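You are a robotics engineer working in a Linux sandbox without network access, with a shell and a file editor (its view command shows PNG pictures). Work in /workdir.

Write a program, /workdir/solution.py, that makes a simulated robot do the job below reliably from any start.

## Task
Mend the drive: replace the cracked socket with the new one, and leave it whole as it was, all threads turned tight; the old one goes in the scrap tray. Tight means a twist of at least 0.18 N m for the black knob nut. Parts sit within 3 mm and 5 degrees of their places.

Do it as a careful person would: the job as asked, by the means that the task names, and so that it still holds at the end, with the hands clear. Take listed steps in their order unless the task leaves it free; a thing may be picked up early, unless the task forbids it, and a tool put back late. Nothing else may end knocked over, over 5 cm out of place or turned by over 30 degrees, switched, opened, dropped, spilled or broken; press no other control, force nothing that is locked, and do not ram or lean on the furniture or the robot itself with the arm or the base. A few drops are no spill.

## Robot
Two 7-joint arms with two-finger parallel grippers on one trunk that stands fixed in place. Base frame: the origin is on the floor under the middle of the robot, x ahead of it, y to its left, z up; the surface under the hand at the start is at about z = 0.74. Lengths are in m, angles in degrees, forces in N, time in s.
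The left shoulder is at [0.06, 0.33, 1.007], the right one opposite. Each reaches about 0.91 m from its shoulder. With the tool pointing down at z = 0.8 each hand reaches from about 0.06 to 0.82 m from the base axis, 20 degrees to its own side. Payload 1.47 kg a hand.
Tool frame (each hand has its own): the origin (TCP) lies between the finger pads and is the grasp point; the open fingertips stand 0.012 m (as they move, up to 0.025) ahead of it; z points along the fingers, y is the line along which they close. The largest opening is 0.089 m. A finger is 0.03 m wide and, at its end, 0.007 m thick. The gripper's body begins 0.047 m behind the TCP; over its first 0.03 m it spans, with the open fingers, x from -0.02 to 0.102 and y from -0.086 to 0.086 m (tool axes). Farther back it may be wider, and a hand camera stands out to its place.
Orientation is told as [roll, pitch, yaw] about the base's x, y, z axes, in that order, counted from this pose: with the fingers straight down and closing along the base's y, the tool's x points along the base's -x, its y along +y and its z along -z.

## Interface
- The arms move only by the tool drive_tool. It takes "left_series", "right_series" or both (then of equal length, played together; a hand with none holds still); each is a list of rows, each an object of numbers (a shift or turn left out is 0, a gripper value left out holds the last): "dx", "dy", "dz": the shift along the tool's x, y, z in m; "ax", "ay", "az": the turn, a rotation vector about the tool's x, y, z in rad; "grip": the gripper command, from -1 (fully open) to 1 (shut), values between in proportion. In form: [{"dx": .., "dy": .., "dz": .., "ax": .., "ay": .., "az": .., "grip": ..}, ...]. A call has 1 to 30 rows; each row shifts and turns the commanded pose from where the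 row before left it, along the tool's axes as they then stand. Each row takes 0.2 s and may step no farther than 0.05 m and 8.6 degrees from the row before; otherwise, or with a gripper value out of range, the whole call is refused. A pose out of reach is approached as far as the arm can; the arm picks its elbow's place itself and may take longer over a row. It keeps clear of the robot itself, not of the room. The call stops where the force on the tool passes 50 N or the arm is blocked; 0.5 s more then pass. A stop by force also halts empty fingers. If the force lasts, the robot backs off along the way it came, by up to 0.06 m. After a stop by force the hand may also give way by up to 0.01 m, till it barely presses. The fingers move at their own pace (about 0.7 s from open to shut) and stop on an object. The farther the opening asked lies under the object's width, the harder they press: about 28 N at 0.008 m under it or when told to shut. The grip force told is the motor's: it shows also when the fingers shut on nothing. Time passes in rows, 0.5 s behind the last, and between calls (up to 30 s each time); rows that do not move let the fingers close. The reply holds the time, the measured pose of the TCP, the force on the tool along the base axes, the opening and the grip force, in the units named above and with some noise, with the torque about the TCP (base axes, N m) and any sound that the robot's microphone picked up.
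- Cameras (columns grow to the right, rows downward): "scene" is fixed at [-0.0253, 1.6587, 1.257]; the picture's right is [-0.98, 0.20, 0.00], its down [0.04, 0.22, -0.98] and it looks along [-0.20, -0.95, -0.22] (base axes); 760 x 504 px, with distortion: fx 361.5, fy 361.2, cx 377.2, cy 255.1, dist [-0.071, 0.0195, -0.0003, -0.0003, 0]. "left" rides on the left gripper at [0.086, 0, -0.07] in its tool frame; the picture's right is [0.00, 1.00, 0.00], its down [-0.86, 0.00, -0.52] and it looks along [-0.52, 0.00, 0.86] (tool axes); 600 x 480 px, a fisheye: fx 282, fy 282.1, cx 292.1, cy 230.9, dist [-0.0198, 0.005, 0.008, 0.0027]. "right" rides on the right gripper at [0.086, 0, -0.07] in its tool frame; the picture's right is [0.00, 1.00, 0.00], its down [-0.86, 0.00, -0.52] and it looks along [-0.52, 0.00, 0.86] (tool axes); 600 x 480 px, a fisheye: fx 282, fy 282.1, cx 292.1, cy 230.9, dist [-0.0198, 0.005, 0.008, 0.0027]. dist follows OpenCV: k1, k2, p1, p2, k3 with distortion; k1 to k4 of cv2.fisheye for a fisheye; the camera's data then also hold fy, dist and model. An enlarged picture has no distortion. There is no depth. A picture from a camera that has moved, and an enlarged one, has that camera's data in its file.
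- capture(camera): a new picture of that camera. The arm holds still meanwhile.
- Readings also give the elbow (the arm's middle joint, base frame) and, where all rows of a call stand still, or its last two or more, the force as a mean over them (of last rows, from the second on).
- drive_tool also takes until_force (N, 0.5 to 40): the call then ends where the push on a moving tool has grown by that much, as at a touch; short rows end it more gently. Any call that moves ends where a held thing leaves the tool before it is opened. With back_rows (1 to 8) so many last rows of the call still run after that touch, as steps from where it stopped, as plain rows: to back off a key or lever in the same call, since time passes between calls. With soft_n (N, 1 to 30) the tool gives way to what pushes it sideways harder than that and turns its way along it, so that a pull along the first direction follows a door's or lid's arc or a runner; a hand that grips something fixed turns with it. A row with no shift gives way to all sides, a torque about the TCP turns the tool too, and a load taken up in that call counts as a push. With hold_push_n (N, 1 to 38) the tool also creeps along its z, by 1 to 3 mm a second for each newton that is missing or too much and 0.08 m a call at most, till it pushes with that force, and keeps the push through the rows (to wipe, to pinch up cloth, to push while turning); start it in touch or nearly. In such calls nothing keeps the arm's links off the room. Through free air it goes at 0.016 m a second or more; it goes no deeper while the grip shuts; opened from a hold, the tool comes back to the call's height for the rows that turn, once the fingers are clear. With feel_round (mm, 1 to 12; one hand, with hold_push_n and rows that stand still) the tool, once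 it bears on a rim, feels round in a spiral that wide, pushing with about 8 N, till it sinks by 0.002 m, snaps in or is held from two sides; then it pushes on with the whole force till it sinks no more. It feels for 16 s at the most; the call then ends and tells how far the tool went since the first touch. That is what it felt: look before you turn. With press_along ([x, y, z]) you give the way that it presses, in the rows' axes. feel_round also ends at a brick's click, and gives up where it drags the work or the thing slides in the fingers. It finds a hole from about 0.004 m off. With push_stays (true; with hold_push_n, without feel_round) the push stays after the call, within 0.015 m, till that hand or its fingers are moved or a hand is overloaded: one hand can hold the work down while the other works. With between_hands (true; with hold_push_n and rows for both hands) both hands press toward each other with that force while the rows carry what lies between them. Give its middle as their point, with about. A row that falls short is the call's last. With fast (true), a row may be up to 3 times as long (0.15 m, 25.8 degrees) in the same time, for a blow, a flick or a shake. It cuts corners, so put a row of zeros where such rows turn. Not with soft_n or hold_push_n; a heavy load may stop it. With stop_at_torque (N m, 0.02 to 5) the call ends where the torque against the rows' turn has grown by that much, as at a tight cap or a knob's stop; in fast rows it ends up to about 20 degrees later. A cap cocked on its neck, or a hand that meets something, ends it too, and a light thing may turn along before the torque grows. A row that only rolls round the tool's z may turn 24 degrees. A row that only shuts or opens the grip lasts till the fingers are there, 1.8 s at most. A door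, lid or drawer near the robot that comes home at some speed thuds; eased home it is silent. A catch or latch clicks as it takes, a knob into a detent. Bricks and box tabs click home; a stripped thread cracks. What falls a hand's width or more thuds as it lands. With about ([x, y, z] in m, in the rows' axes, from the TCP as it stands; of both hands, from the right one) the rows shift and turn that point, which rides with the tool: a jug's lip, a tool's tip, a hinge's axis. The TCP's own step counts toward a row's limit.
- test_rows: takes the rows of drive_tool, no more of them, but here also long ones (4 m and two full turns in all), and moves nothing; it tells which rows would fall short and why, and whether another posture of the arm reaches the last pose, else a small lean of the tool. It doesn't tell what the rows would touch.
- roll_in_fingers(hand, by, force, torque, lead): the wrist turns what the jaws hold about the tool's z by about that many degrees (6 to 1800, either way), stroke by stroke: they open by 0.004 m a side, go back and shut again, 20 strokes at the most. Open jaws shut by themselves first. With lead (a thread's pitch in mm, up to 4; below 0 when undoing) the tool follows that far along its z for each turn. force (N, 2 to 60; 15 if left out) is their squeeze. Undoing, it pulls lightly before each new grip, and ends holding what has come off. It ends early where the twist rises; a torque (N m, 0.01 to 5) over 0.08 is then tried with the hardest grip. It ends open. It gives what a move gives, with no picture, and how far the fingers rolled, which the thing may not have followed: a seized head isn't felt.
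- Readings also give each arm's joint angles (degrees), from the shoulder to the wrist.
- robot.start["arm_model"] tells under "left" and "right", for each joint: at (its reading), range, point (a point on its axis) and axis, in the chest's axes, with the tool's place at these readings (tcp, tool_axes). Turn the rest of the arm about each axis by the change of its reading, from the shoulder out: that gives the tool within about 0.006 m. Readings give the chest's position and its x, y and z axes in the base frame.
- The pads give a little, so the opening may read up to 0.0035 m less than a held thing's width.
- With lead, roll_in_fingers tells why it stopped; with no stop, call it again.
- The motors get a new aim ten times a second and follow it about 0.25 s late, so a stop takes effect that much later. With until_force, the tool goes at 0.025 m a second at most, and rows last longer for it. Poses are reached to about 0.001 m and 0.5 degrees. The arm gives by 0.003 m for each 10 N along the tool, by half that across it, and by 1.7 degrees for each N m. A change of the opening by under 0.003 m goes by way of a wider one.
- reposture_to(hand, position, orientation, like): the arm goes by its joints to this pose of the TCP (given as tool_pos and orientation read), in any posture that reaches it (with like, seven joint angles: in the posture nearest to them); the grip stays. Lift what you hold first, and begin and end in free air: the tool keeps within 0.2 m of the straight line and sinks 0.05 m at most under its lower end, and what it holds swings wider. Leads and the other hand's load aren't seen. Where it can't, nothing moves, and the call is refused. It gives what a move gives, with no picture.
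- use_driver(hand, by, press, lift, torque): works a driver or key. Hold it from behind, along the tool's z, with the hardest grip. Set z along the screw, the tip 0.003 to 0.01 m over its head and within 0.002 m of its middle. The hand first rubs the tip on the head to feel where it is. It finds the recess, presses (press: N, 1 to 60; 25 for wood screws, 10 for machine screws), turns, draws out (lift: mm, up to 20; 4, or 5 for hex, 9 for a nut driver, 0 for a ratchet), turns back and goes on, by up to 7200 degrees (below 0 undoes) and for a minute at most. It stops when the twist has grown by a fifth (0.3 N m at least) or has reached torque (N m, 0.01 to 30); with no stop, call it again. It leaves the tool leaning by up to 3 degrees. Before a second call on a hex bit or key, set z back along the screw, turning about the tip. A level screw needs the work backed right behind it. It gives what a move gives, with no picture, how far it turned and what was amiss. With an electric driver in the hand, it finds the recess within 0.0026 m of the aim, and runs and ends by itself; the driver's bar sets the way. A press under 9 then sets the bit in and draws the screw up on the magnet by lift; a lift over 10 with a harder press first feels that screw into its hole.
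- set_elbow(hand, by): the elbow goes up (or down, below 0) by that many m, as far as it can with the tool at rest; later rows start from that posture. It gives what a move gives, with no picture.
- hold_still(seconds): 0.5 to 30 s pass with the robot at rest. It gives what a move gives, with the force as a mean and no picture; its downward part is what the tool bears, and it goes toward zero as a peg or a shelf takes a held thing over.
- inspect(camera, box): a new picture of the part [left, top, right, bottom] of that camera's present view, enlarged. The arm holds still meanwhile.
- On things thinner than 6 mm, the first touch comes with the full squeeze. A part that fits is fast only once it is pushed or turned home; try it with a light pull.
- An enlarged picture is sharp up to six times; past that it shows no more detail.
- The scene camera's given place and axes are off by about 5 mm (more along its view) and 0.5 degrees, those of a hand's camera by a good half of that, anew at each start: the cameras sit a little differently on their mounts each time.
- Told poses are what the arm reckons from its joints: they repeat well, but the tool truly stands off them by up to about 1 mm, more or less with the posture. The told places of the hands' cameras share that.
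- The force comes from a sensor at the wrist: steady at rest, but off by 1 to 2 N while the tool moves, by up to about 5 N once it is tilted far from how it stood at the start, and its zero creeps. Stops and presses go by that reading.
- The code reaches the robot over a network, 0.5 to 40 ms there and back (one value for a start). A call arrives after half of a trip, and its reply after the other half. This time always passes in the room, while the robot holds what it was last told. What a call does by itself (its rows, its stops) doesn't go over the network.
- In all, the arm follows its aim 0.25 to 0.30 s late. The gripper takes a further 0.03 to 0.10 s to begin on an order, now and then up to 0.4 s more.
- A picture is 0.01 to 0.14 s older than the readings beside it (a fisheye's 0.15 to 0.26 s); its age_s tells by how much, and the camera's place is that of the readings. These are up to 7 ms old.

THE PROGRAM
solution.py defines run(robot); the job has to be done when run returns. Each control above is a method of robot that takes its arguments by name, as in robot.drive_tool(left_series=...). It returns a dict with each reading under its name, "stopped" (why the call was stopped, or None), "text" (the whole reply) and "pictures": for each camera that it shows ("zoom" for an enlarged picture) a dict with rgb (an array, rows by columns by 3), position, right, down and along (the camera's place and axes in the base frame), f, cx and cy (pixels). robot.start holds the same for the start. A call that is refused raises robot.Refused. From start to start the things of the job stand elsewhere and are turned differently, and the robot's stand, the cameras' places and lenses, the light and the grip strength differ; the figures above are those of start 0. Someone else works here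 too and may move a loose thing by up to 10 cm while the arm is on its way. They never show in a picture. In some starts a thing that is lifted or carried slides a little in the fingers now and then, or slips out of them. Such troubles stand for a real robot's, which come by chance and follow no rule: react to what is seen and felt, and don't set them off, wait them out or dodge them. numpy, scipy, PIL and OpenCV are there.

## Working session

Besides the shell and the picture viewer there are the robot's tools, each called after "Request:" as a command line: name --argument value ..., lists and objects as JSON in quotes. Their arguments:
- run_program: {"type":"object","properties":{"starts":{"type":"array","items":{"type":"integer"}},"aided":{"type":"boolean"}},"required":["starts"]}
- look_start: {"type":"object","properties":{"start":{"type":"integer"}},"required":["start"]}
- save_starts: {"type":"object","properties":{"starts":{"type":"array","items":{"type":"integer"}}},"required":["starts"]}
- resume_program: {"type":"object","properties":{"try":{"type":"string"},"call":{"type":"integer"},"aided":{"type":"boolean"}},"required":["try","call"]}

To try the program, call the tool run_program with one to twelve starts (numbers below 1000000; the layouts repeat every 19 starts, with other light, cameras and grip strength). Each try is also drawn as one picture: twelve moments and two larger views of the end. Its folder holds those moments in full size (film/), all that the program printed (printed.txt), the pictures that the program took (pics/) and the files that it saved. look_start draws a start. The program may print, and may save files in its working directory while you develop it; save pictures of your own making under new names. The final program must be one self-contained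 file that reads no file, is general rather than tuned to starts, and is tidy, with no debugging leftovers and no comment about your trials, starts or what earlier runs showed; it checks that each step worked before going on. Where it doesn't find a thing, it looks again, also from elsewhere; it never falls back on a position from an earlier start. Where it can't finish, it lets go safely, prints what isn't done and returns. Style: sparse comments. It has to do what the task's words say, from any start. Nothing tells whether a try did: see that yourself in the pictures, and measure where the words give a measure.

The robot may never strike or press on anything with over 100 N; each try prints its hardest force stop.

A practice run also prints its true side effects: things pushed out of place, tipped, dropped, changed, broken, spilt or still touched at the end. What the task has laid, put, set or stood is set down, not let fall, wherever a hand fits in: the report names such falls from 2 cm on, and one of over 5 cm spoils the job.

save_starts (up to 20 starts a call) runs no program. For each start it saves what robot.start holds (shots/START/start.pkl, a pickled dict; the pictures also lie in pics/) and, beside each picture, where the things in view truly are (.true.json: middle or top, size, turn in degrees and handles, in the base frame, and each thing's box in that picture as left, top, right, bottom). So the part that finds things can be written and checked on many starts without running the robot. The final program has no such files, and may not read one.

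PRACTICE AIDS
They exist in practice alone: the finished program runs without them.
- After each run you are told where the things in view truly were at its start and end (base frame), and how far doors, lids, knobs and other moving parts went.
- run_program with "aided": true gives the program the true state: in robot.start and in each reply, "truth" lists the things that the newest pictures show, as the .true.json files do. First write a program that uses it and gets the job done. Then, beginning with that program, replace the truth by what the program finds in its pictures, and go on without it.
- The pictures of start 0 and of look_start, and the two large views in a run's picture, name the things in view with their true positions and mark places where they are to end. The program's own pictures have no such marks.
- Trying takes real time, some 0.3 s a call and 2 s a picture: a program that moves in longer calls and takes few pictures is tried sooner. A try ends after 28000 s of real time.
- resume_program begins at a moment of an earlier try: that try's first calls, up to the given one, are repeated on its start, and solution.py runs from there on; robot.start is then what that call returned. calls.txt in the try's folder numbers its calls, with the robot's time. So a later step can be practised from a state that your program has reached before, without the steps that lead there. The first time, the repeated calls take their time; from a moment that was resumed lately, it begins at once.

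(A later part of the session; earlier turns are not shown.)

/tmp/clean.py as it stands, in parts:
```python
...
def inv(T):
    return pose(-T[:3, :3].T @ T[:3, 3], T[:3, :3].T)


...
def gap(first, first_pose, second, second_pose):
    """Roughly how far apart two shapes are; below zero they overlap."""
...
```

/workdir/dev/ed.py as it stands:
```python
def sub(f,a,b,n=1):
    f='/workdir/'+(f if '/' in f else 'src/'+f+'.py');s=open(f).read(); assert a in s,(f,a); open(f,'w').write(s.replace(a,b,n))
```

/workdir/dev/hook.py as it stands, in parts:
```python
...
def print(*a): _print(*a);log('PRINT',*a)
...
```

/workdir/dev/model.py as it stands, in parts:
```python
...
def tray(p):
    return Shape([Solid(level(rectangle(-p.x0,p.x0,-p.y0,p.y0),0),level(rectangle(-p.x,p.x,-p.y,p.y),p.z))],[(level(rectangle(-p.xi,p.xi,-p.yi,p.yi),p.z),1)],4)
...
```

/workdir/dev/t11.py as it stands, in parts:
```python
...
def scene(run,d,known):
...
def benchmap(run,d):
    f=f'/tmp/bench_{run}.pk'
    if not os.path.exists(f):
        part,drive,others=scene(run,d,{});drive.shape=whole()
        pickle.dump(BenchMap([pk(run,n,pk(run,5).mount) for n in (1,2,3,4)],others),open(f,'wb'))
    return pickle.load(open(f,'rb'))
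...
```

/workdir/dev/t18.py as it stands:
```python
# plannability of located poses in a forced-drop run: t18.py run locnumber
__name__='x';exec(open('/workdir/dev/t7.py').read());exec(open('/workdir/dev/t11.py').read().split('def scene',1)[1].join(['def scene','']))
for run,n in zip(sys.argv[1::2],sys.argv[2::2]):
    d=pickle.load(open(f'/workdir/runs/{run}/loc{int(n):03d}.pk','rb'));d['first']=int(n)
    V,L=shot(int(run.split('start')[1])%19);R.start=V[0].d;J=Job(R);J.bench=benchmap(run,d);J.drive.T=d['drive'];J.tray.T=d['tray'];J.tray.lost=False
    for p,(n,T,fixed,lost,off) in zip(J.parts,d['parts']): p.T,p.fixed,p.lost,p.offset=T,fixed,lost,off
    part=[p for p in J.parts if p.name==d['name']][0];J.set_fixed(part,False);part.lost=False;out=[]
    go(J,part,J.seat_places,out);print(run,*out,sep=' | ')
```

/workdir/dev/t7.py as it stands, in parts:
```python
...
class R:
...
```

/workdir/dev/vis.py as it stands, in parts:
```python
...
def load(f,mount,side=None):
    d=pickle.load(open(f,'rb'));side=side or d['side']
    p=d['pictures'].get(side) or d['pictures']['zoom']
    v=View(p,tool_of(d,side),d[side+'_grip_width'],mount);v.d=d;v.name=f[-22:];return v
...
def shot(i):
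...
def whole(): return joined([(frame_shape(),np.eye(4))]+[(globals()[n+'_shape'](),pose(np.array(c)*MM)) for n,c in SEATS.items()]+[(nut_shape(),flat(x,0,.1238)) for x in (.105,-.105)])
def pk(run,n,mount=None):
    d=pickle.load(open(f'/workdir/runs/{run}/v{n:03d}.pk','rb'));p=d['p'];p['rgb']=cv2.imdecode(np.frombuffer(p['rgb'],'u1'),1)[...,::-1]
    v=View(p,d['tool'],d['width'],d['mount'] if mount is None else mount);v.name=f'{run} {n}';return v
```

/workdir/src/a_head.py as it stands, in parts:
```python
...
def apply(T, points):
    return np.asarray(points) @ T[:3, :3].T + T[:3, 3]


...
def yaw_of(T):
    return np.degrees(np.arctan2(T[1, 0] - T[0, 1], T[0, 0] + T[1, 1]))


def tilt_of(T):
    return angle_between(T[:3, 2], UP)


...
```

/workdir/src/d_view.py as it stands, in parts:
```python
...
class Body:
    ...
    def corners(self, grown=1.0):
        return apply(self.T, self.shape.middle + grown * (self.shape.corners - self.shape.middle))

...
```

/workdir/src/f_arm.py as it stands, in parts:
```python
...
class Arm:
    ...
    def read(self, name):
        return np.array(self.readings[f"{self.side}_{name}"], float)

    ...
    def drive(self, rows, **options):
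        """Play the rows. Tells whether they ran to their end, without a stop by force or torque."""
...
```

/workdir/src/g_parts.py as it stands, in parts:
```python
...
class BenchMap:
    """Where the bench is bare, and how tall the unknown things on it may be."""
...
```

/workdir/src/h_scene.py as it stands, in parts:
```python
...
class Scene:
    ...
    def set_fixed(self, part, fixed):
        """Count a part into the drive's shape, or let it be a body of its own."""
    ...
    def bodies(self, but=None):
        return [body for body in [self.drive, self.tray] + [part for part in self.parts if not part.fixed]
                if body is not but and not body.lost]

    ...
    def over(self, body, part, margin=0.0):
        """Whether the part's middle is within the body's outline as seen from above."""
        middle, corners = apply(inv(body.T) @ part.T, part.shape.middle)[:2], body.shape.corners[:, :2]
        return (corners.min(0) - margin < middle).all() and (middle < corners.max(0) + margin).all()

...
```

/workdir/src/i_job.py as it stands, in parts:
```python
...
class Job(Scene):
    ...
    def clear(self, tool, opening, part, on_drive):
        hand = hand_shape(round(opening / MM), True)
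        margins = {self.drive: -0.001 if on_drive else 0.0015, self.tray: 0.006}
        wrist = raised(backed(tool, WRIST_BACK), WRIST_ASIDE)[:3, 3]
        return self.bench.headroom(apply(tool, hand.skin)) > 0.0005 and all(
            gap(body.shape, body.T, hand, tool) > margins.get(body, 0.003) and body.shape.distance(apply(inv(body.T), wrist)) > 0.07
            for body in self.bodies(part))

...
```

```bash
cd /workdir && cat dev/hook.py dev/x_drop.py dev/t7.py dev/ed.py dev/dg.py dev/lg.sh; sed -n 1,40p dev/t11.py
```

```text
# ---- dev hooks
import pickle,traceback,sys
np.set_printoptions(precision=2,suppress=True,linewidth=220)
LOG=open('log.txt','w');T0=time.time();CALLS=[0];NV=[0]
def log(*a): sys.modules['builtins'].print(*a,file=LOG,flush=True)
_print=print
def print(*a): _print(*a);log('PRINT',*a)
def pstr(T): return '%s y%.1f t%.1f'%(T[:3,3]*1000,yaw_of(T),tilt_of(T))
def hstr(T): return '%s r%s'%(T[:3,3]*1000,Rotation.from_matrix(T[:3,:3]@DOWN).as_euler('xyz',degrees=True).round(1))
TRUTH=[None]
def tstr(name):
    key={'drive':'frame'}.get(name,name).split()[0].replace('first','knob').replace('second','knob')
    T=TRUTH[0] or [];T=T if isinstance(T,list) else T.get('things',[])
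    return ' '.join('{%s y%s t%s z%s}'%(t['centre'],t.get('yaw'),t.get('tilt'),t.get('foot_top_z')) for t in T if key in t['name'] and 'centre' in t)
SEEN={};ACTIVE=['none']
def watch():
    T=TRUTH[0] or [];T=T if isinstance(T,list) else T.get('things',[])
    for t in T:
        if 'centre' in t and 'nut' not in t['name']:
            n=t['name'];v=np.r_[np.array(t['centre'])*1e3,t.get('yaw',0),t.get('tilt',0)]
            if n in SEEN and np.abs(v-SEEN[n])[:3].max()>4 and ACTIVE[0].split()[0] not in n: log('TRUE MOVED',n,SEEN[n],v)
            SEEN[n]=v
class Spy:
    def __init__(s,r): s.r=r;s.start=r.start;s.Refused=r.Refused
    def __getattr__(s,n):
        def f(**k):
            CALLS[0]+=1
            try: o=getattr(s.r,n)(**k)
            except s.Refused as e: log('REFUSED',n,e,k);raise
            if 'truth' in o: TRUTH[0]=o['truth'];watch()
            if n in('capture','inspect'): return o
            sd=k.get('hand') or ('left' if 'left_series' in k else 'right');g=lambda x:np.array(o.get(sd+'_'+x,[]))
            ex=[l for l in o['text'].split('\n') if l and not l.startswith(('left_','right_','chest','t:','stopped','left joints','right joints'))]
            log('   c%d %s %s t%.0f n%d %s p%s o%s F%s M%s w%.1f q%s %s %s'%(CALLS[0],n[:5],sd[0],o['t'],len(k.get(sd+'_series',[])),{a:b for a,b in k.items() if not a.endswith('series') and a not in('about','press_along') and n=='drive_tool'} or '',(g('tool_pos')*1e3).round(1),g('orientation'),g('mean force') if len(g('mean force')) else g('wrist_force'),g('moment'),g('grip_width')*1e3,g('joint angles').round().astype(int),(o['stopped'] or '').replace('the force on the tool changed by as much as was asked','TOUCH').replace('the torque grew by the amount asked','TWIST').split('; the commanded')[0],' '.join(ex)[:200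]))
            return o
        return f
def nm(b): return b.name
_fit=fit;QUIET=[0]
def fit(views,doubts,others=(),*a,**k):
    b4=[b.T for b in doubts];_fit(views,doubts,others,*a,**k)
    if QUIET[0]: return
    log('  fit',[getattr(v,'n',0) for v in views],*['%s m%.2f %s d%s |'%(nm(b),b.match,hstr(b.T) if b.held else pstr(b.T),twist_between(T,b.T)*[1e3,1e3,1e3,57.3,57.3,57.3]) for b,T in zip(doubts,b4)],'mount %s'%(views[0].mount*[1e3,1e3,1e3,57.3,57.3,57.3]) if k.get('calibrate') else '')
    if TRUTH[0]: log('     true',*[tstr(nm(b)) for b in doubts])
    v=views[-1];bodies=list(doubts)+[b for b in others if b not in doubts]
    im=(255*(v.rgb/255)**0.7).astype('u1')
    for b,c in zip(doubts,[(255,0,0),(255,255,0),(0,255,255)]):
        for u in v.project(apply(b.world(v.tool),v.outline(b,bodies)[0])): cv2.circle(im,(int(u[0]*16),int(u[1]*16)),12,c,-1,cv2.LINE_AA,4)
    cv2.imwrite('v%03d.jpg'%getattr(v,'n',0),im[::-1,::-1,::-1])
_find=find
def find(views,body,*a,**k):
    QUIET[0]+=1;t=time.time()
    try: r=_find(views,body,*a,**k)
    finally: QUIET[0]-=1
    log('  find',[getattr(v,'n',0) for v in views],nm(body),r,'m%.2f'%body.match,pstr(body.T),'%.1fs'%(time.time()-t));return r
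_settle=Search.settle;_sinit=Search.__init__
def sinit(self,*a):
    t=time.process_time();_sinit(self,*a);log('  search',[v.n for v in self.views],*['s%.2f %s;'%(s,pstr(T)) for s,T in self.ranked[:2]],'%.0fs'%(time.process_time()-t))
def ssettle(self):
    QUIET[0]+=1;r=_settle(self);QUIET[0]-=1;log('  settle',r,'m%.2f'%self.body.match,pstr(self.body.T));return r
Search.settle=ssettle;Search.__init__=sinit
_look=Arm.look
def look(self,*a,**k):
    v=_look(self,*a,**k);NV[0]+=1;v.n=NV[0]
    p=dict(v.picture);p['rgb']=cv2.imencode('.jpg',np.asarray(p['rgb'])[...,::-1],[1,97])[1].tobytes()
    pickle.dump(dict(p=p,tool=v.tool,width=self.width,mount=self.mount.copy(),truth=TRUTH[0]),open('v%03d.pk'%v.n,'wb'));return v
Arm.look=look
def traced(n):
    f=getattr(Job,n)
    def g(self,*a,**k):
        if n=='pick': ACTIVE[0]=a[1].name
        if n=='locate':
            pickle.dump(dict(name=a[0].name,T=a[0].T,drive=self.drive.T,tray=self.tray.T,parts=[(p.name,p.T,p.fixed,p.lost,p.offset) for p in self.parts]),open('loc%03d.pk'%(NV[0]+1),'wb'))
            r=f(self,*a,**k);log('NOTE located',r,a[0].name,pstr(a[0].T),'m%.2f'%a[0].match,tstr(a[0].name),'loc%03d'%NV[0]);return r
        log('>',n,*[nm(x) if isinstance(x,Body) else x.side if isinstance(x,Arm) else 'lean %.0f w%.0f'%(lean_of(a[1].T@x.tool),x.width*1e3) if isinstance(x,Hold) else '' for x in a],'(real %.0f)'%(time.time()-T0))
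        return f(self,*a,**k)
    setattr(Job,n,g)
for n in 'drag carry pick park scrap install recover hunt locate unscrew start_thread screw_down push_home'.split():
    if hasattr(Job,n): traced(n)
_run=run
def run(robot):
    try: _run(Spy(robot))
    except Exception: log(traceback.format_exc());_print(traceback.format_exc()[-1500:])
    log('END real %.0f'%(time.time()-T0))
_convey=Job.convey;DROPS={};RNG=[]
def convey(self,arm,target):
    if not RNG: RNG.append(np.random.default_rng(int(abs(self.arms[0].wide.rgb.sum()))%100000))
    rng=RNG[0];part=arm.load;n=DROPS.get(part.name,0)
    if n or rng.random()>PDROP.get(part.name.split()[0],.25): return _convey(self,arm,target)
    DROPS[part.name]=1
    def move(*w,pace):
        rows=rows_through(arm.pose,w,pace);k=int(rng.integers(len(rows)//3,len(rows)))
        rows=rows[:k+2];rows[k].update(grip_row(arm.hold.width+.009));arm.load=None
        arm.drive(rows+[STILL]*2);arm.grip(0);arm.load=part;arm.leave(lost=True)
        log('NOTE forced drop',part.name,'row',k,'from z%.0f'%(1e3*(part.corners()[:,2].min()-BENCH)),'D',(1e3*apply(inv(self.drive.T),part.T[:3,3])).round())
        raise Trouble('it slipped out of the fingers')
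    arm.move=move
    try: _convey(self,arm,target)
    finally: del arm.move
Job.convey=convey
PDROP={'motor':.1}
exec(open('/workdir/dev/vis.py').read())
for f in ['f_arm','g_parts','h_scene','i_job']: exec(compile(open(f'/workdir/src/{f}.py').read(),f,'exec'))
class R:
    Refused=KeyError
def setup(i):
    V,L=shot(i);R.start=V[0].d;J=Job(R)
    V=[a.wide for a in J.arms];J.drive.T=L['drive frame'];J.main=J.arms[0]
    J.new.T=L['new socket'];J.new.lost=False;find(V,J.tray,[J.drive],np.array([.55,0,0]),.5,.25);J.tray.lost=False
    J.bench=BenchMap(V,J.bodies());return J
def fake(arm,T):
    arm.readings.update({arm.side+'_tool_pos':T[:3,3],arm.side+'_orientation':Rotation.from_matrix(T[:3,:3]@DOWN).as_euler('xyz',degrees=True)})
def go(J,p,places,out):
    if p.fixed: J.set_fixed(p,False)
    for k in range(5):
        if not places and J.on_bench(p): return
        arm,h=(places and J.plan(p,places)) or J.plan(p) or (None,None)
        if arm is None:
            p.lost=True;t=time.time();ways=list(islice(J.presses(p),40))
            got=next(((s,a,T) for s in J.slides(p) for a,T in ways if J.can_press(a,shifted(T,s),p)),None) if ways else None;p.lost=False
            if got is None: out.append(p.name+' FAIL ways %d'%len(ways));return
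            out.append('DRAG %s l%.0f %.0fs'%((got[0]*1e3).round(),lean_of(got[2]),time.time()-t));p.T=shifted(p.T,got[0]);continue
        T=p.T@h.tool;fake(arm,T);arm.take(p,h)
        P=J.best_place(arm,p,h,places) if places else None;direct=P is not None
        if not direct: P=J.parking_place(arm,places)
        out.append('%s:%s w%.0f l%.0f>%.0f r%.0f>%.0f%s'%(p.name[:3],arm.side[0],h.width*1e3,lean_of(T),lean_of(P@h.tool),arm.roll(T),arm.roll(P@h.tool),' t%.0f z%.0f'%(tilt_of(P),1e3*(apply(P,p.shape.corners)[:,2].min()-BENCH)) if tilt_of(P)>1 else ''))
        fake(arm,P@h.tool);arm.leave()
        if direct and places==J.seat_places: J.set_fixed(p,True)
        if not direct and tilt_of(P)>1:
            d=min([-UP,*p.shape.footings[:]],key=lambda d:angle_between(d,-P[2,:3])-20*(abs(d[2])<.1 or d[2]<-.99));p.T=flat(*P[:2,3],BENCH,yaw_of(P@inv(pose(rotation=laying(d)))))@p.shape.resting(laying(d))
        if direct: return
    out.append('LOOP')
if __name__=='__main__':
  for i in map(int,sys.argv[1:]):
    J=setup(i);t=time.time();out=[]
    try:
        for p in J.covers: go(J,p,None,out)
        go(J,J.old,J.tray_places,out)
        for p in [J.new]+J.covers[::-1]: go(J,p,J.seat_places,out)
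    except Trouble as e: out.append(str(e))
    print(i,*[o for o in out if ' l0>0' not in o or ':r' in o or o[:3] in('new','cra')],len(out),'%.0fs'%(time.time()-t),sep=' | ',flush=True)
def sub(f,a,b,n=1):
    f='/workdir/'+(f if '/' in f else 'src/'+f+'.py');s=open(f).read(); assert a in s,(f,a); open(f,'w').write(s.replace(a,b,n))
# digest of runs: dg.py 014
import sys,glob,re
for d in sorted(glob.glob('/workdir/runs/%s*'%sys.argv[1]),key=lambda s:int(s.split('start')[-1].split('_')[0])):
    try: L=open(d+'/log.txt').read().split('\n')
    except OSError: continue
    print('==',d.split('/')[-1],L[-2]);ctx=''
    for i,l in enumerate(L):
        if l.startswith('> '): ctx=l[2:].split('(real')[0]
        if l.startswith(('PRINT','TRUE MOVED','REFUSED','NOTE','Traceback')) or 'left the tool' in l or 'thud' in l or 'crack' in l.split('heard')[-1] and 'heard' in l:
            l=re.sub(r' +',' ',re.sub(r' [oFMq]\[[^]]*\]','',l));print('  %d [%s] %s'%(i+1,re.sub(' +',' ',ctx).strip(),l[:int(sys.argv[2]) if sys.argv[2:] else 170]))
# usage: lg.sh run from to width (compact log)
sed -n "${2:-1},${3:-9999}p" /workdir/runs/$1/log.txt | sed -E "s/\[ +/[/g; s/ +/ /g; s/ \]/]/g; s/ q\[[^]]*\]//; s/([0-9]{3}\.[0-9])[0-9]/\1/g; s/'until_force': /uf/; s/'stop_at_torque': /st/; s/drive l //; s/stopped in row ([0-9]+) \([a-z]+ hand\):/row \1/; s/ z\[[^]]*\]//g; s/; the commanded.*//" | sed -E "${NOM:+s/ M\[[^]]*\]//}" | cut -c1-${4:-260}
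exec(open('/workdir/dev/vis.py').read())
exec(open('/workdir/src/g_parts.py').read())
def scene(run,d,known):
    parts=drive_parts();frame=frame_shape()
    for p,(n,T,fixed,lost,off) in zip(parts,d['parts']):
        p.T,p.fixed,p.lost,p.offset=T,fixed,lost,off
        if n in known and n!=d['name']: p.T,p.lost=known[n],False
    drive=Body('drive',joined([(frame,np.eye(4))]+[(p.shape,p.seat@p.offset) for p in parts if p.fixed]),d['drive'],'dull')
    for p in parts:
        if p.name in known and p.name!=d['name'] and 'nut' not in p.name:
            tr=pickle.load(open(f"/workdir/runs/{run}/v{d['first']+4:03d}.pk",'rb'))['truth'];tr=tr if isinstance(tr,list) else tr['things']
            for t in tr:
                if p.name.split()[0] in t['name'] and 'centre' in t: p.T=shifted(p.T,t['centre']-apply(p.T,p.shape.middle))
    part=[p for p in parts if p.name==d['name']][0]
    return part,drive,[drive,Body('tray',tray_shape(),d['tray'],'red',2)]+[p for p in parts if not p.fixed and not p.lost and p is not part]
def benchmap(run,d):
    f=f'/tmp/bench_{run}.pk'
    if not os.path.exists(f):
        part,drive,others=scene(run,d,{});drive.shape=whole()
        pickle.dump(BenchMap([pk(run,n,pk(run,5).mount) for n in (1,2,3,4)],others),open(f,'wb'))
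    return pickle.load(open(f,'rb'))
def err(part,T,t): return 1e3*np.linalg.norm(apply(T,part.shape.middle)-t['centre']),0 if 'spring' in part.name else tilt_of(T)-t['tilt']
if __name__=='__main__':
  ims=[]
  for s in sys.argv[1:]:
    run='017_start'+s;known={};bench=None
    for f in sorted(glob.glob(f'/workdir/runs/{run}/drop*.pk')):
        d=pickle.load(open(f,'rb'));bench=bench or benchmap(run,d);t=d['truth']
        if t['centre'][2]<.73: continue
        part,drive,others=scene(run,d,known);t0=time.time()
        V=[pk(run,d['first']+k) for k in range(6)]
        c=apply(d['T'],part.shape.middle);c[2]=BENCH+.03
        S=Search(V[:3],part,others,bench,c,.22);R=S.ranked;t1=time.time()
        e=[err(part,T,t) for _,T in R]
        c=S.spots()[0] if e[0][0]<max(20,800*part.shape.radius) else np.array(t['centre'])+[.004,-.003,.003]
        S=Search(V[3:],part,others,bench,c,max(.02,.5*part.shape.radius));R2=S.ranked;part.T=R2[0][1]
        ok=S.settle();e2=err(part,part.T,t)
        if e2[0]<10: known[part.name]=part.T;pickle.dump(known,open(f'/tmp/known{s}.pk','wb'))
        pickle.dump((part.T,known),open(f"/tmp/found{s}_{d['first']}.pk",'wb'))
        print(s,d['first'],'%-15s'%part.name,'foot%4.0f tilt%4d'%(1e3*(t['foot_top_z'][0]-BENCH),t['tilt']),'| wide s%.2f e%5.1f %4.0f (best %.0f) %s| zoom s%.2f m%.2f e%5.1f %4.0f %s| %.0fs %.0fs'%(R[0][0],*e[0],min(x[0] for x in e),'  ' if e[0][0]<20 else 'XX',R2[0][0],part.match,*e2,'  ' if ok and e2[0]<4 and abs(e2[1])<6 else 'XX',t1-t0,time.time()-t1),flush=True)
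```

```bash
cd /workdir && rm -f /tmp/bench_019* && python3 - <<'E'
exec(open('/workdir/dev/ed.py').read())
s=open('dev/t18.py').read()
s=s.replace("J.bench=benchmap(run,d);","pp,dr,others=scene(run,d,{});dr.shape=whole();J.bench=BenchMap([pk(run,k,pk(run,5).mount) for k in (1,2,3,4)],others);")
open('dev/t18.py','w').write(s)
E
time python3 dev/t18.py 019_start120 80 019_start123 108 019_start124 113; python3 dev/dg.py 019 190
```

```text
019_start120 | DRAG [ 9. 49.  0.] l33 1s | kee:r w68 l30>29 r21>-12 | kee:l w22 l0>0 r-24>27
019_start123 | DRAG [25. 43.  0.] l0 1s | spr:l w12 l1>0 r82>79
019_start124 | second knob nut FAIL ways 40
== 019_start120 END real 2031
  406 [pick left new socket lean 0 w67] PRINT new socket: the fingers met something on the way to it
  427 [recover] NOTE located True new socket [466.59 176.34 741.64] y46.0 t0.9 m0.84 {[0.467, 0.176, 0.752] y46.0 t0 z[0.74, 0.764]} loc050
  450 [install left new socket] PRINT new socket: it has slid in the fingers
  516 [install left keeper] NOTE forced drop keeper row 10 from z139 D [ 49. 0. 139.]
  517 [install left keeper] PRINT keeper: it slipped out of the fingers
  542 [recover] NOTE located True keeper [813.89 -71.37 741.49] y-146.7 t4.0 m0.81 {[0.813, -0.072, 0.75] y-147.0 t180 z[0.74, 0.76]} loc073
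  543 [recover] PRINT keeper: no hand can get at it
  564 [recover] NOTE located True keeper [813.08 -71.67 741.14] y-146.7 t1.1 m0.98 {[0.813, -0.072, 0.75] y-147.0 t180 z[0.74, 0.76]} loc079
  565 [recover] PRINT keeper: no hand can get at it
  586 [recover] NOTE located True keeper [813.83 -71.4 741.28] y-146.5 t3.0 m0.87 {[0.813, -0.072, 0.75] y-147.0 t180 z[0.74, 0.76]} loc085
  587 [recover] PRINT keeper: no hand can get at it
  608 [recover] NOTE located True keeper [813.88 -71.52 741.41] y-146.7 t3.3 m0.83 {[0.813, -0.072, 0.75] y-147.0 t180 z[0.74, 0.76]} loc091
  609 [recover] PRINT keeper: no hand can get at it
  630 [recover] NOTE located True keeper [813.52 -71.47 741.12] y-146.8 t2.4 m0.94 {[0.813, -0.072, 0.75] y-147.0 t180 z[0.74, 0.76]} loc097
  631 [recover] PRINT keeper: no hand can get at it
  652 [recover] NOTE located True keeper [813.59 -71.47 741.43] y-146.6 t2.6 m0.93 {[0.813, -0.072, 0.75] y-147.0 t180 z[0.74, 0.76]} loc103
  653 [recover] PRINT keeper: no hand can get at it
  674 [recover] NOTE located True keeper [814.51 -71.48 740.85] y-147.0 t4.8 m0.76 {[0.813, -0.072, 0.75] y-147.0 t180 z[0.74, 0.76]} loc109
  675 [recover] PRINT keeper: no hand can get at it
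  696 [recover] NOTE located True keeper [814.13 -71.56 742.68] y-146.7 t4.8 m0.70 {[0.813, -0.072, 0.75] y-147.0 t180 z[0.74, 0.76]} loc115
  697 [recover] PRINT keeper: no hand can get at it
  718 [recover] NOTE located True keeper [813.97 -71.38 740.94] y-146.6 t3.5 m0.81 {[0.813, -0.072, 0.75] y-147.0 t180 z[0.74, 0.76]} loc121
  719 [recover] PRINT keeper: no hand can get at it
  740 [recover] NOTE located True keeper [814.31 -71.4 740.42] y-146.6 t3.5 m0.82 {[0.813, -0.072, 0.75] y-147.0 t180 z[0.74, 0.76]} loc127
  741 [recover] PRINT keeper: no hand can get at it
  762 [recover] NOTE located True keeper [812.96 -71.91 741.28] y-146.7 t1.1 m0.96 {[0.813, -0.072, 0.75] y-147.0 t180 z[0.74, 0.76]} loc133
  763 [recover] PRINT keeper: no hand can get at it
  784 [recover] NOTE located True keeper [813.54 -71.46 741.11] y-146.5 t1.5 m0.95 {[0.813, -0.072, 0.75] y-147.0 t180 z[0.74, 0.76]} loc139
  785 [recover] PRINT keeper: no hand can get at it
  806 [recover] NOTE located True keeper [814.2 -71.35 741.16] y-146.5 t3.9 m0.78 {[0.813, -0.072, 0.75] y-147.0 t180 z[0.74, 0.76]} loc145
  807 [recover] PRINT keeper: no hand can get at it
  808 [recover] PRINT Stopped: the keeper could not be moved. Not done: fit the keeper; fit the motor; fit the spring pack; fit the guard; fit the second knob nut; fit the first knob nut.
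== 019_start121 END real 2167
  100 [park left] NOTE forced drop first knob nut row 9 from z41 D [-181. -45. 41.]
  101 [park left] PRINT first knob nut: it slipped out of the fingers
  124 [recover] NOTE located True first knob nut [732.66 247.83 760.91] y-60.8 t178.4 m0.67 {[0.733, 0.248, 0.75] y94.0 t180 z[0.74, 0.76]} {[0.484, 0.123, 0.873] y-152.0 t0 z[0.863, 0.883]} loc013
  200 [park left] NOTE forced drop second knob nut row 8 from z80 D [113. 93. 80.]
  201 [park left] PRINT second knob nut: it slipped out of the fingers
  224 [recover] NOTE located True second knob nut [516.9 50.89 741.75] y-23.9 t0.8 m0.87 {[0.733, 0.248, 0.75] y94.0 t180 z[0.74, 0.76]} {[0.517, 0.051, 0.75] y152.0 t0 z[0.74, 0.76]} loc022
  357 [scrap right cracked socket] NOTE forced drop cracked socket row 8 from z31 D [ 68. 188. 31.]
  358 [scrap right cracked socket] PRINT cracked socket: it slipped out of the fingers
  384 [recover] NOTE located True cracked socket [575.22 0.95 752.76] y106.6 t90.8 m0.88 {[0.564, -0.002, 0.751] y106.0 t90 z[0.74, 0.762]} loc055
  461 [install left keeper]  c381 drive l t648 n9 p[569.6 113.3 902.9] w30.8 heard: thud
  463 [install left keeper] NOTE forced drop keeper row 5 from z131 D [ 34. 50. 131.]
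  464 [install left keeper] PRINT keeper: it slipped out of the fingers
  487 [recover] NOTE located True keeper [598.32 80.74 741.61] y-132.5 t0.5 m0.98 {[0.598, 0.081, 0.75] y-132.0 t0 z[0.74, 0.76]} loc075
  572 [install left spring pack] NOTE forced drop spring pack row 3 from z75 D [ 8. -141. 75.]
  573 [install left spring pack] PRINT spring pack: it slipped out of the fingers
  596 [recover] NOTE located True spring pack [470.96 366.96 741.67] y-133.6 t0.9 m0.85 {[0.471, 0.367, 0.747] y-134.0 t90 z[0.74, 0.754]} loc097
  773 [park left] PRINT first knob nut: the left hand fell short of its aim
  802 [park left] NOTE located True first knob nut [701.03 350.25 745.76] y15.1 t39.1 m0.83 {[0.695, 0.352, 0.752] y-163.0 t39 z[0.732, 0.772]} {[0.484, 0.124, 0.873] y-123.0 t0 z[0.863, 0.883]} loc130
  889 [screw_down first knob nut] PRINT The drive is mended.
== 019_start122 END real 1299
  426 [pick left spring pack lean 0 w12] PRINT spring pack: the spring pack is not where it was
  448 [recover] NOTE located True spring pack [476.43 166.13 741.8 ] y-42.6 t1.1 m0.76 {[0.476, 0.168, 0.747] y-42.0 t0 z[0.74, 0.754]} loc065
  465 [install left spring pack]  c346 drive l t591 n11 p[608.1 186.6 914.5] w20.9 heard: thud
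  467 [install left spring pack] NOTE forced drop spring pack row 8 from z147 D [ 27. -48. 146.]
  468 [install left spring pack] PRINT spring pack: it slipped out of the fingers
  491 [recover] NOTE located True spring pack [519.13 166.68 741.82] y-44.2 t0.7 m0.78 {[0.519, 0.168, 0.747] y137.0 t180 z[0.74, 0.754]} loc074
  567 [install left second knob nut]  c422 drive l t707 n9 p[711.5 237.8 939.8] w38.0 heard: thud
  569 [install left second knob nut] NOTE forced drop second knob nut row 5 from z165 D [ 72. 58. 166.]
  570 [install left second knob nut] PRINT second knob nut: it slipped out of the fingers
  593 [recover] NOTE located True second knob nut [810.12 189.47 761.49] y141.2 t177.8 m0.73 {[0.535, 0.431, 0.75] y-99.0 t0 z[0.74, 0.76]} {[0.809, 0.191, 0.75] y-71.0 t180 z[0.74, 0.76]} loc095
  638 [park left] PRINT second knob nut: something is in the way where it is to be put down
  649 [park left] PRINT second knob nut: the left hand fell short of its aim
  652 [recover] PRINT second knob nut: the left hand fell short of its aim
  655 [recover] PRINT second knob nut: the left hand fell short of its aim
  658 [recover] PRINT second knob nut: the left hand fell short of its aim
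  661 [recover] PRINT second knob nut: the left hand fell short of its aim
  664 [recover] PRINT second knob nut: the left hand fell short of its aim
  667 [recover] PRINT second knob nut: the left hand fell short of its aim
  670 [recover] PRINT second knob nut: the left hand fell short of its aim
  673 [recover] PRINT second knob nut: the left hand fell short of its aim
  676 [recover] PRINT second knob nut: the left hand fell short of its aim
  679 [recover] PRINT second knob nut: the left hand fell short of its aim
  680 [recover] PRINT Stopped: the second knob nut could not be moved. Not done: fit the second knob nut; fit the first knob nut.
  683 [recover] PRINT Clearing the hands: the left hand fell short of its aim
  686 [recover] PRINT Clearing the hands: the left hand fell short of its aim
  689 [recover] PRINT Clearing the hands: the left hand fell short of its aim
  692 [recover] PRINT Clearing the hands: the left hand fell short of its aim
== 019_start123 END real 1967
  278 [park left] NOTE forced drop keeper row 2 from z130 D [ 44. 61. 130.]
  279 [park left] PRINT keeper: it slipped out of the fingers
  302 [recover] NOTE located True keeper [787.85 256.96 742.61] y-172.6 t2.3 m0.90 {[0.787, 0.257, 0.75] y7.0 t180 z[0.74, 0.76]} loc038
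  347 [install left new socket] NOTE forced drop new socket row 9 from z94 D [187. 32. 94.]
  348 [install left new socket] PRINT new socket: it slipped out of the fingers
  371 [recover] NOTE located True new socket [559.72 24.39 768.12] y-151.4 t3.3 m0.82 {[0.56, 0.025, 0.778] y-151.0 t4 z[0.765, 0.792]} loc052
  419 [park left]  c336 drive l t576 n13 p[723.6 402.7 813.3] w0.0 stopped in row 9 (left hand): the held thing left the tool 
  420 [park left] PRINT keeper: it slipped out of the fingers
  443 [recover] NOTE located True keeper [774.32 293. 741.36] y-166.5 t0.7 m0.97 {[0.774, 0.294, 0.75] y13.0 t180 z[0.74, 0.76]} loc067
  452 [pick left keeper lean 1 w22] PRINT keeper: the fingers met something on the way to it
  474 [recover] NOTE located True keeper [774.67 293.06 742.16] y-166.5 t1.1 m0.97 {[0.774, 0.294, 0.75] y13.0 t180 z[0.74, 0.76]} loc074
  576 [push_home left] PRINT spring pack: it does not sit right
  599 [park left]  c460 drive l t786 n8 p[577.7 346.9 898.4] w20.4 heard: thud
  601 [park left] NOTE forced drop spring pack row 4 from z123 D [-78. -67. 137.]
  602 [park left] PRINT spring pack: it slipped out of the fingers
  625 [recover] NOTE located True spring pack [533.57 346.97 742.33] y-90.8 t0.8 m0.76 {[0.533, 0.347, 0.747] y-91.0 t90 z[0.74, 0.754]} loc101
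  626 [recover] PRINT spring pack: no hand can get at it
  647 [recover] NOTE located True spring pack [533.24 346.93 742.02] y-90.9 t0.7 m0.77 {[0.533, 0.347, 0.747] y-91.0 t90 z[0.74, 0.754]} loc107
  648 [recover] PRINT spring pack: no hand can get at it
  669 [recover] NOTE located True spring pack [533.2 347.25 741.71] y-91.1 t1.2 m0.77 {[0.533, 0.347, 0.747] y-91.0 t90 z[0.74, 0.754]} loc113
  670 [recover] PRINT spring pack: no hand can get at it
  691 [recover] NOTE located True spring pack [533.27 346.86 742.14] y-90.9 t0.4 m0.78 {[0.533, 0.347, 0.747] y-91.0 t90 z[0.74, 0.754]} loc119
  692 [recover] PRINT spring pack: no hand can get at it
  713 [recover] NOTE located True spring pack [533.15 346.99 741.52] y-90.8 t1.5 m0.77 {[0.533, 0.347, 0.747] y-91.0 t90 z[0.74, 0.754]} loc125
  714 [recover] PRINT spring pack: no hand can get at it
  735 [recover] NOTE located True spring pack [532.96 346.97 741.35] y-90.9 t1.4 m0.77 {[0.533, 0.347, 0.747] y-91.0 t90 z[0.74, 0.754]} loc131
  736 [recover] PRINT spring pack: no hand can get at it
  757 [recover] NOTE located True spring pack [533.36 347.03 742.13] y-91.0 t0.7 m0.75 {[0.533, 0.347, 0.747] y-91.0 t90 z[0.74, 0.754]} loc137
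  758 [recover] PRINT spring pack: no hand can get at it
  779 [recover] NOTE located True spring pack [533.14 347.15 741.39] y-90.8 t1.2 m0.77 {[0.533, 0.347, 0.747] y-91.0 t90 z[0.74, 0.754]} loc143
  780 [recover] PRINT spring pack: no hand can get at it
  801 [recover] NOTE located True spring pack [532.93 347.03 741.64] y-90.7 t0.6 m0.77 {[0.533, 0.347, 0.747] y-91.0 t90 z[0.74, 0.754]} loc149
  802 [recover] PRINT spring pack: no hand can get at it
  823 [recover] NOTE located True spring pack [533.34 347.01 741.78] y-91.1 t0.8 m0.77 {[0.533, 0.347, 0.747] y-91.0 t90 z[0.74, 0.754]} loc155
  824 [recover] PRINT spring pack: no hand can get at it
  845 [recover] NOTE located True spring pack [533.38 346.89 741.99] y-91.2 t0.8 m0.76 {[0.533, 0.347, 0.747] y-91.0 t90 z[0.74, 0.754]} loc161
  846 [recover] PRINT spring pack: no hand can get at it
  867 [recover] NOTE located True spring pack [533.43 347.03 741.93] y-91.1 t1.1 m0.76 {[0.533, 0.347, 0.747] y-91.0 t90 z[0.74, 0.754]} loc167
  868 [recover] PRINT spring pack: no hand can get at it
  869 [recover] PRINT Stopped: the spring pack could not be moved. Not done: fit the spring pack; fit the guard; fit the second knob nut; fit the first knob nut.
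== 019_start124 END real 2105
  286 [park left]  c234 drive l t410 n15 p[579.1 466.3 892.6] w31.0 heard: thud
  288 [park left] NOTE forced drop keeper row 11 from z121 D [-274. 32. 120.]
  289 [park left] PRINT keeper: it slipped out of the fingers
  312 [recover] NOTE located True keeper [620.24 428.97 740.76] y-67.9 t1.1 m0.96 {[0.62, 0.43, 0.75] y-68.0 t0 z[0.74, 0.76]} loc038
  481 [install left spring pack]  c369 drive l t626 n9 p[486.9 216.9 914.5] w20.9 heard: thud
  483 [install left spring pack] NOTE forced drop spring pack row 5 from z147 D [-35. -85. 147.]
  484 [install left spring pack] PRINT spring pack: it slipped out of the fingers
  507 [recover] NOTE located True spring pack [449.24 232.42 741.07] y-165.0 t0.5 m0.82 {[0.449, 0.233, 0.747] y-165.0 t0 z[0.74, 0.754]} loc076
  556 [install left guard] NOTE forced drop guard row 13 from z161 D [ -1. 2. 160.]
  557 [install left guard] PRINT guard: it slipped out of the fingers
  578 [recover] NOTE located True guard [573.27 232.99 858.2 ] y-72.2 t0.5 m0.83 {[0.573, 0.233, 0.872] y-72.0 t0 z[0.857, 0.887]} loc091
  631 [install left second knob nut] NOTE forced drop second knob nut row 7 from z68 D [228. -62. 69.]
  632 [install left second knob nut] PRINT second knob nut: it slipped out of the fingers
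  655 [recover] NOTE located True second knob nut [516.3 -15.81 745.52] y43.2 t0.3 m0.79 {[0.521, 0.386, 0.75] y35.0 t0 z[0.74, 0.76]} {[0.516, -0.015, 0.754] y38.0 t0 z[0.744, 0.764]} loc106
  656 [recover] PRINT second knob nut: no hand can get at it
  677 [recover] NOTE located True second knob nut [516.54 -15.97 745.61] y43.2 t0.4 m0.81 {[0.521, 0.386, 0.75] y35.0 t0 z[0.74, 0.76]} {[0.516, -0.015, 0.754] y38.0 t0 z[0.744, 0.764]} loc112
  678 [recover] PRINT second knob nut: no hand can get at it
  699 [recover] NOTE located True second knob nut [516.3 -15.78 745.54] y43.5 t0.5 m0.79 {[0.521, 0.386, 0.75] y35.0 t0 z[0.74, 0.76]} {[0.516, -0.015, 0.754] y38.0 t0 z[0.744, 0.764]} loc118
  700 [recover] PRINT second knob nut: no hand can get at it
  721 [recover] NOTE located True second knob nut [516.51 -16.03 745.27] y43.7 t0.6 m0.82 {[0.521, 0.386, 0.75] y35.0 t0 z[0.74, 0.76]} {[0.516, -0.015, 0.754] y38.0 t0 z[0.744, 0.764]} loc124
  722 [recover] PRINT second knob nut: no hand can get at it
  743 [recover] NOTE located True second knob nut [516.68 -15.36 745.07] y43.6 t0.8 m0.79 {[0.521, 0.386, 0.75] y35.0 t0 z[0.74, 0.76]} {[0.516, -0.015, 0.754] y38.0 t0 z[0.744, 0.764]} loc130
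  744 [recover] PRINT second knob nut: no hand can get at it
  765 [recover] NOTE located True second knob nut [516.22 -15.77 745.25] y42.9 t0.6 m0.79 {[0.521, 0.386, 0.75] y35.0 t0 z[0.74, 0.76]} {[0.516, -0.015, 0.754] y38.0 t0 z[0.744, 0.764]} loc136
  766 [recover] PRINT second knob nut: no hand can get at it
  787 [recover] NOTE located True second knob nut [516.46 -15.81 745.31] y43.3 t0.7 m0.79 {[0.521, 0.386, 0.75] y35.0 t0 z[0.74, 0.76]} {[0.516, -0.015, 0.754] y38.0 t0 z[0.744, 0.764]} loc142
  788 [recover] PRINT second knob nut: no hand can get at it
  809 [recover] NOTE located True second knob nut [516.01 -15.75 745.38] y43.9 t0.9 m0.81 {[0.521, 0.386, 0.75] y35.0 t0 z[0.74, 0.76]} {[0.516, -0.015, 0.754] y38.0 t0 z[0.744, 0.764]} loc148
  810 [recover] PRINT second knob nut: no hand can get at it
  831 [recover] NOTE located True second knob nut [516.08 -15.76 745.35] y43.5 t0.2 m0.80 {[0.521, 0.386, 0.75] y35.0 t0 z[0.74, 0.76]} {[0.516, -0.015, 0.754] y38.0 t0 z[0.744, 0.764]} loc154
  832 [recover] PRINT second knob nut: no hand can get at it
  853 [recover] NOTE located True second knob nut [516.51 -15.58 745.23] y43.1 t0.5 m0.78 {[0.521, 0.386, 0.75] y35.0 t0 z[0.74, 0.76]} {[0.516, -0.015, 0.754] y38.0 t0 z[0.744, 0.764]} loc160
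  854 [recover] PRINT second knob nut: no hand can get at it
  875 [recover] NOTE located True second knob nut [516.39 -15.67 745.47] y43.7 t0.2 m0.81 {[0.521, 0.386, 0.75] y35.0 t0 z[0.74, 0.76]} {[0.516, -0.015, 0.754] y38.0 t0 z[0.744, 0.764]} loc166
  876 [recover] PRINT second knob nut: no hand can get at it
  897 [recover] NOTE located True second knob nut [516.26 -15.87 744.98] y43.5 t0.7 m0.80 {[0.521, 0.386, 0.75] y35.0 t0 z[0.74, 0.76]} {[0.516, -0.015, 0.754] y38.0 t0 z[0.744, 0.764]} loc172
  898 [recover] PRINT second knob nut: no hand can get at it
  919 [recover] NOTE located True second knob nut [516.28 -15.78 745.69] y43.7 t0.3 m0.77 {[0.521, 0.386, 0.75] y35.0 t0 z[0.74, 0.76]} {[0.516, -0.015, 0.754] y38.0 t0 z[0.744, 0.764]} loc178
  920 [recover] PRINT second knob nut: no hand can get at it
  921 [recover] PRINT Stopped: the second knob nut could not be moved. Not done: fit the second knob nut; fit the first knob nut.
== 019_start126 END real 1222
  205 [park left]  c177 drive l t333 n12 p[483.7 261.4 812.5] w45.2 heard: thud
  207 [park left] NOTE forced drop guard row 8 from z38 D [ -73. -129. 39.]
  208 [park left] PRINT guard: it slipped out of the fingers
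  231 [recover] NOTE located True guard [497.9 246.11 740.02] y-119.4 t0.6 m0.85 {[0.497, 0.247, 0.754] y-119.0 t0 z[0.74, 0.769]} loc023
  338 [scrap right cracked socket] PRINT cracked socket: the scrap tray is not where it was
  489 [install left spring pack] NOTE forced drop spring pack row 9 from z140 D [ 43. 16. 140.]
  490 [install left spring pack] PRINT spring pack: it slipped out of the fingers
  513 [recover] NOTE located True spring pack [614.96 64.38 747.69] y-109.6 t88.2 m0.82 {[0.621, 0.063, 0.747] y71.0 t90 z[0.74, 0.754]} loc081
  534 [park left] PRINT spring pack: something is in the way where it is to be put down
  539 [park left] PRINT spring pack: the left hand was stopped in row 6 (left hand): the arm was blocked; the commanded pose is now the measured one
  544 [park left] PRINT spring pack: the left hand was stopped in row 4 (left hand): the arm was blocked; the commanded pose is now the measured one
  552 [park left] PRINT spring pack: something is in the way where it is to be put down
  562 [park left] PRINT spring pack: the left hand fell short of its aim
  565 [recover] PRINT spring pack: the left hand fell short of its aim
  568 [recover] PRINT spring pack: the left hand fell short of its aim
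  571 [recover] PRINT spring pack: the left hand fell short of its aim
  574 [recover] PRINT spring pack: the left hand fell short of its aim
  577 [recover] PRINT spring pack: the left hand fell short of its aim
  580 [recover] PRINT spring pack: the left hand fell short of its aim
  583 [recover] PRINT spring pack: the left hand fell short of its aim
  586 [recover] PRINT spring pack: the left hand fell short of its aim
  587 [recover] PRINT Stopped: the spring pack could not be moved. Not done: fit the spring pack; fit the guard; fit the second knob nut; fit the first knob nut.
  590 [recover] PRINT Clearing the hands: the left hand fell short of its aim
  593 [recover] PRINT Clearing the hands: the left hand fell short of its aim
  596 [recover] PRINT Clearing the hands: the left hand fell short of its aim
  599 [recover] PRINT Clearing the hands: the left hand fell short of its aim
real	0m11.788s
user	0m13.965s
sys	0m0.092s
```

```bash
cd /workdir && cat > /tmp/a.py <<'E'
import sys;sys.argv=['x']
exec(open('/workdir/dev/t18.py').read())
run,n='019_start124',113
d=pickle.load(open(f'/workdir/runs/{run}/loc{int(n):03d}.pk','rb'));d['first']=int(n)
V,L=shot(int(run.split('start')[1])%19);R.start=V[0].d;J=Job(R);pp,dr,others=scene(run,d,{});dr.shape=whole();J.bench=BenchMap([pk(run,k,pk(run,5).mount) for k in (1,2,3,4)],others);J.drive.T=d['drive'];J.tray.T=d['tray'];J.tray.lost=False
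for p,(n,T,fixed,lost,off) in zip(J.parts,d['parts']): p.T,p.fixed,p.lost,p.offset=T,fixed,lost,off
part=[p for p in J.parts if p.name==d['name']][0];J.set_fixed(part,False);part.lost=False
print((inv(J.tray.T)@part.T)[:3,3]*1e3, (inv(J.tray.T)@J.old.T)[:3,3]*1e3, yaw_of(inv(J.tray.T)@J.old.T), tilt_of(J.old.T))
print([(b.name,round(1e3*gap(part.shape,part.T,b.shape,b.T),1)) for b in J.bodies(part)])
print(apply(inv(J.tray.T),J.old.corners()).min(0),apply(inv(J.tray.T),J.old.corners()).max(0))
E
python3 /tmp/a.py; python3 dev/pv.py 019_start124 4 j113 j114 j115 j116 2>&1 | tail -3; cat dev/pv.py
```

```text
[-43.22  12.12   6.68] [ 1.47 -0.47  6.21] -135.48332776010446 0.4256718249704614
[('drive', np.float64(43.9)), ('scrap tray', np.float64(2.6)), ('first knob nut', np.float64(365.4)), ('cracked socket', np.float64(14.3))]
[-0.03 -0.03  0.01] [0.03 0.03 0.03]
    if a[0]=='j': im=cv2.imread('/workdir/runs/%s/v%03d.jpg'%(sys.argv[1],int(a[1:])))[...,::-1]
                     ~~~~~~~~~~~~~~~~~~~~~~~~~~~~~~~~~~~~~~~~~~~~~~~~~~~~~~~~~~~~~~~~~^^^^^^^^^^
TypeError: 'NoneType' object is not subscriptable
# pv.py run n n n ... : show saved views (raw, or the fitted overlay with j prefix)
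exec(open('/workdir/dev/vis.py').read())
ims=[]
for a in sys.argv[2:]:
    if a[0]=='j': im=cv2.imread('/workdir/runs/%s/v%03d.jpg'%(sys.argv[1],int(a[1:])))[...,::-1]
    else: im=overlay(pk(sys.argv[1],int(a)),[])
    ims.append(cv2.resize(im,None,fx=420/im.shape[0],fy=420/im.shape[0],interpolation=cv2.INTER_AREA))
show(ims,3)
```

```bash
cd /workdir && python3 - <<'E'
exec(open('/workdir/dev/ed.py').read())
sub('i_job',"self.tray: 0.006}","self.tray: 0.002 if not part.held and self.over(self.tray, part) else 0.006}")
E
python3 dev/t18.py 019_start124 113
```

```text
019_start124 | second knob nut FAIL ways 40
```

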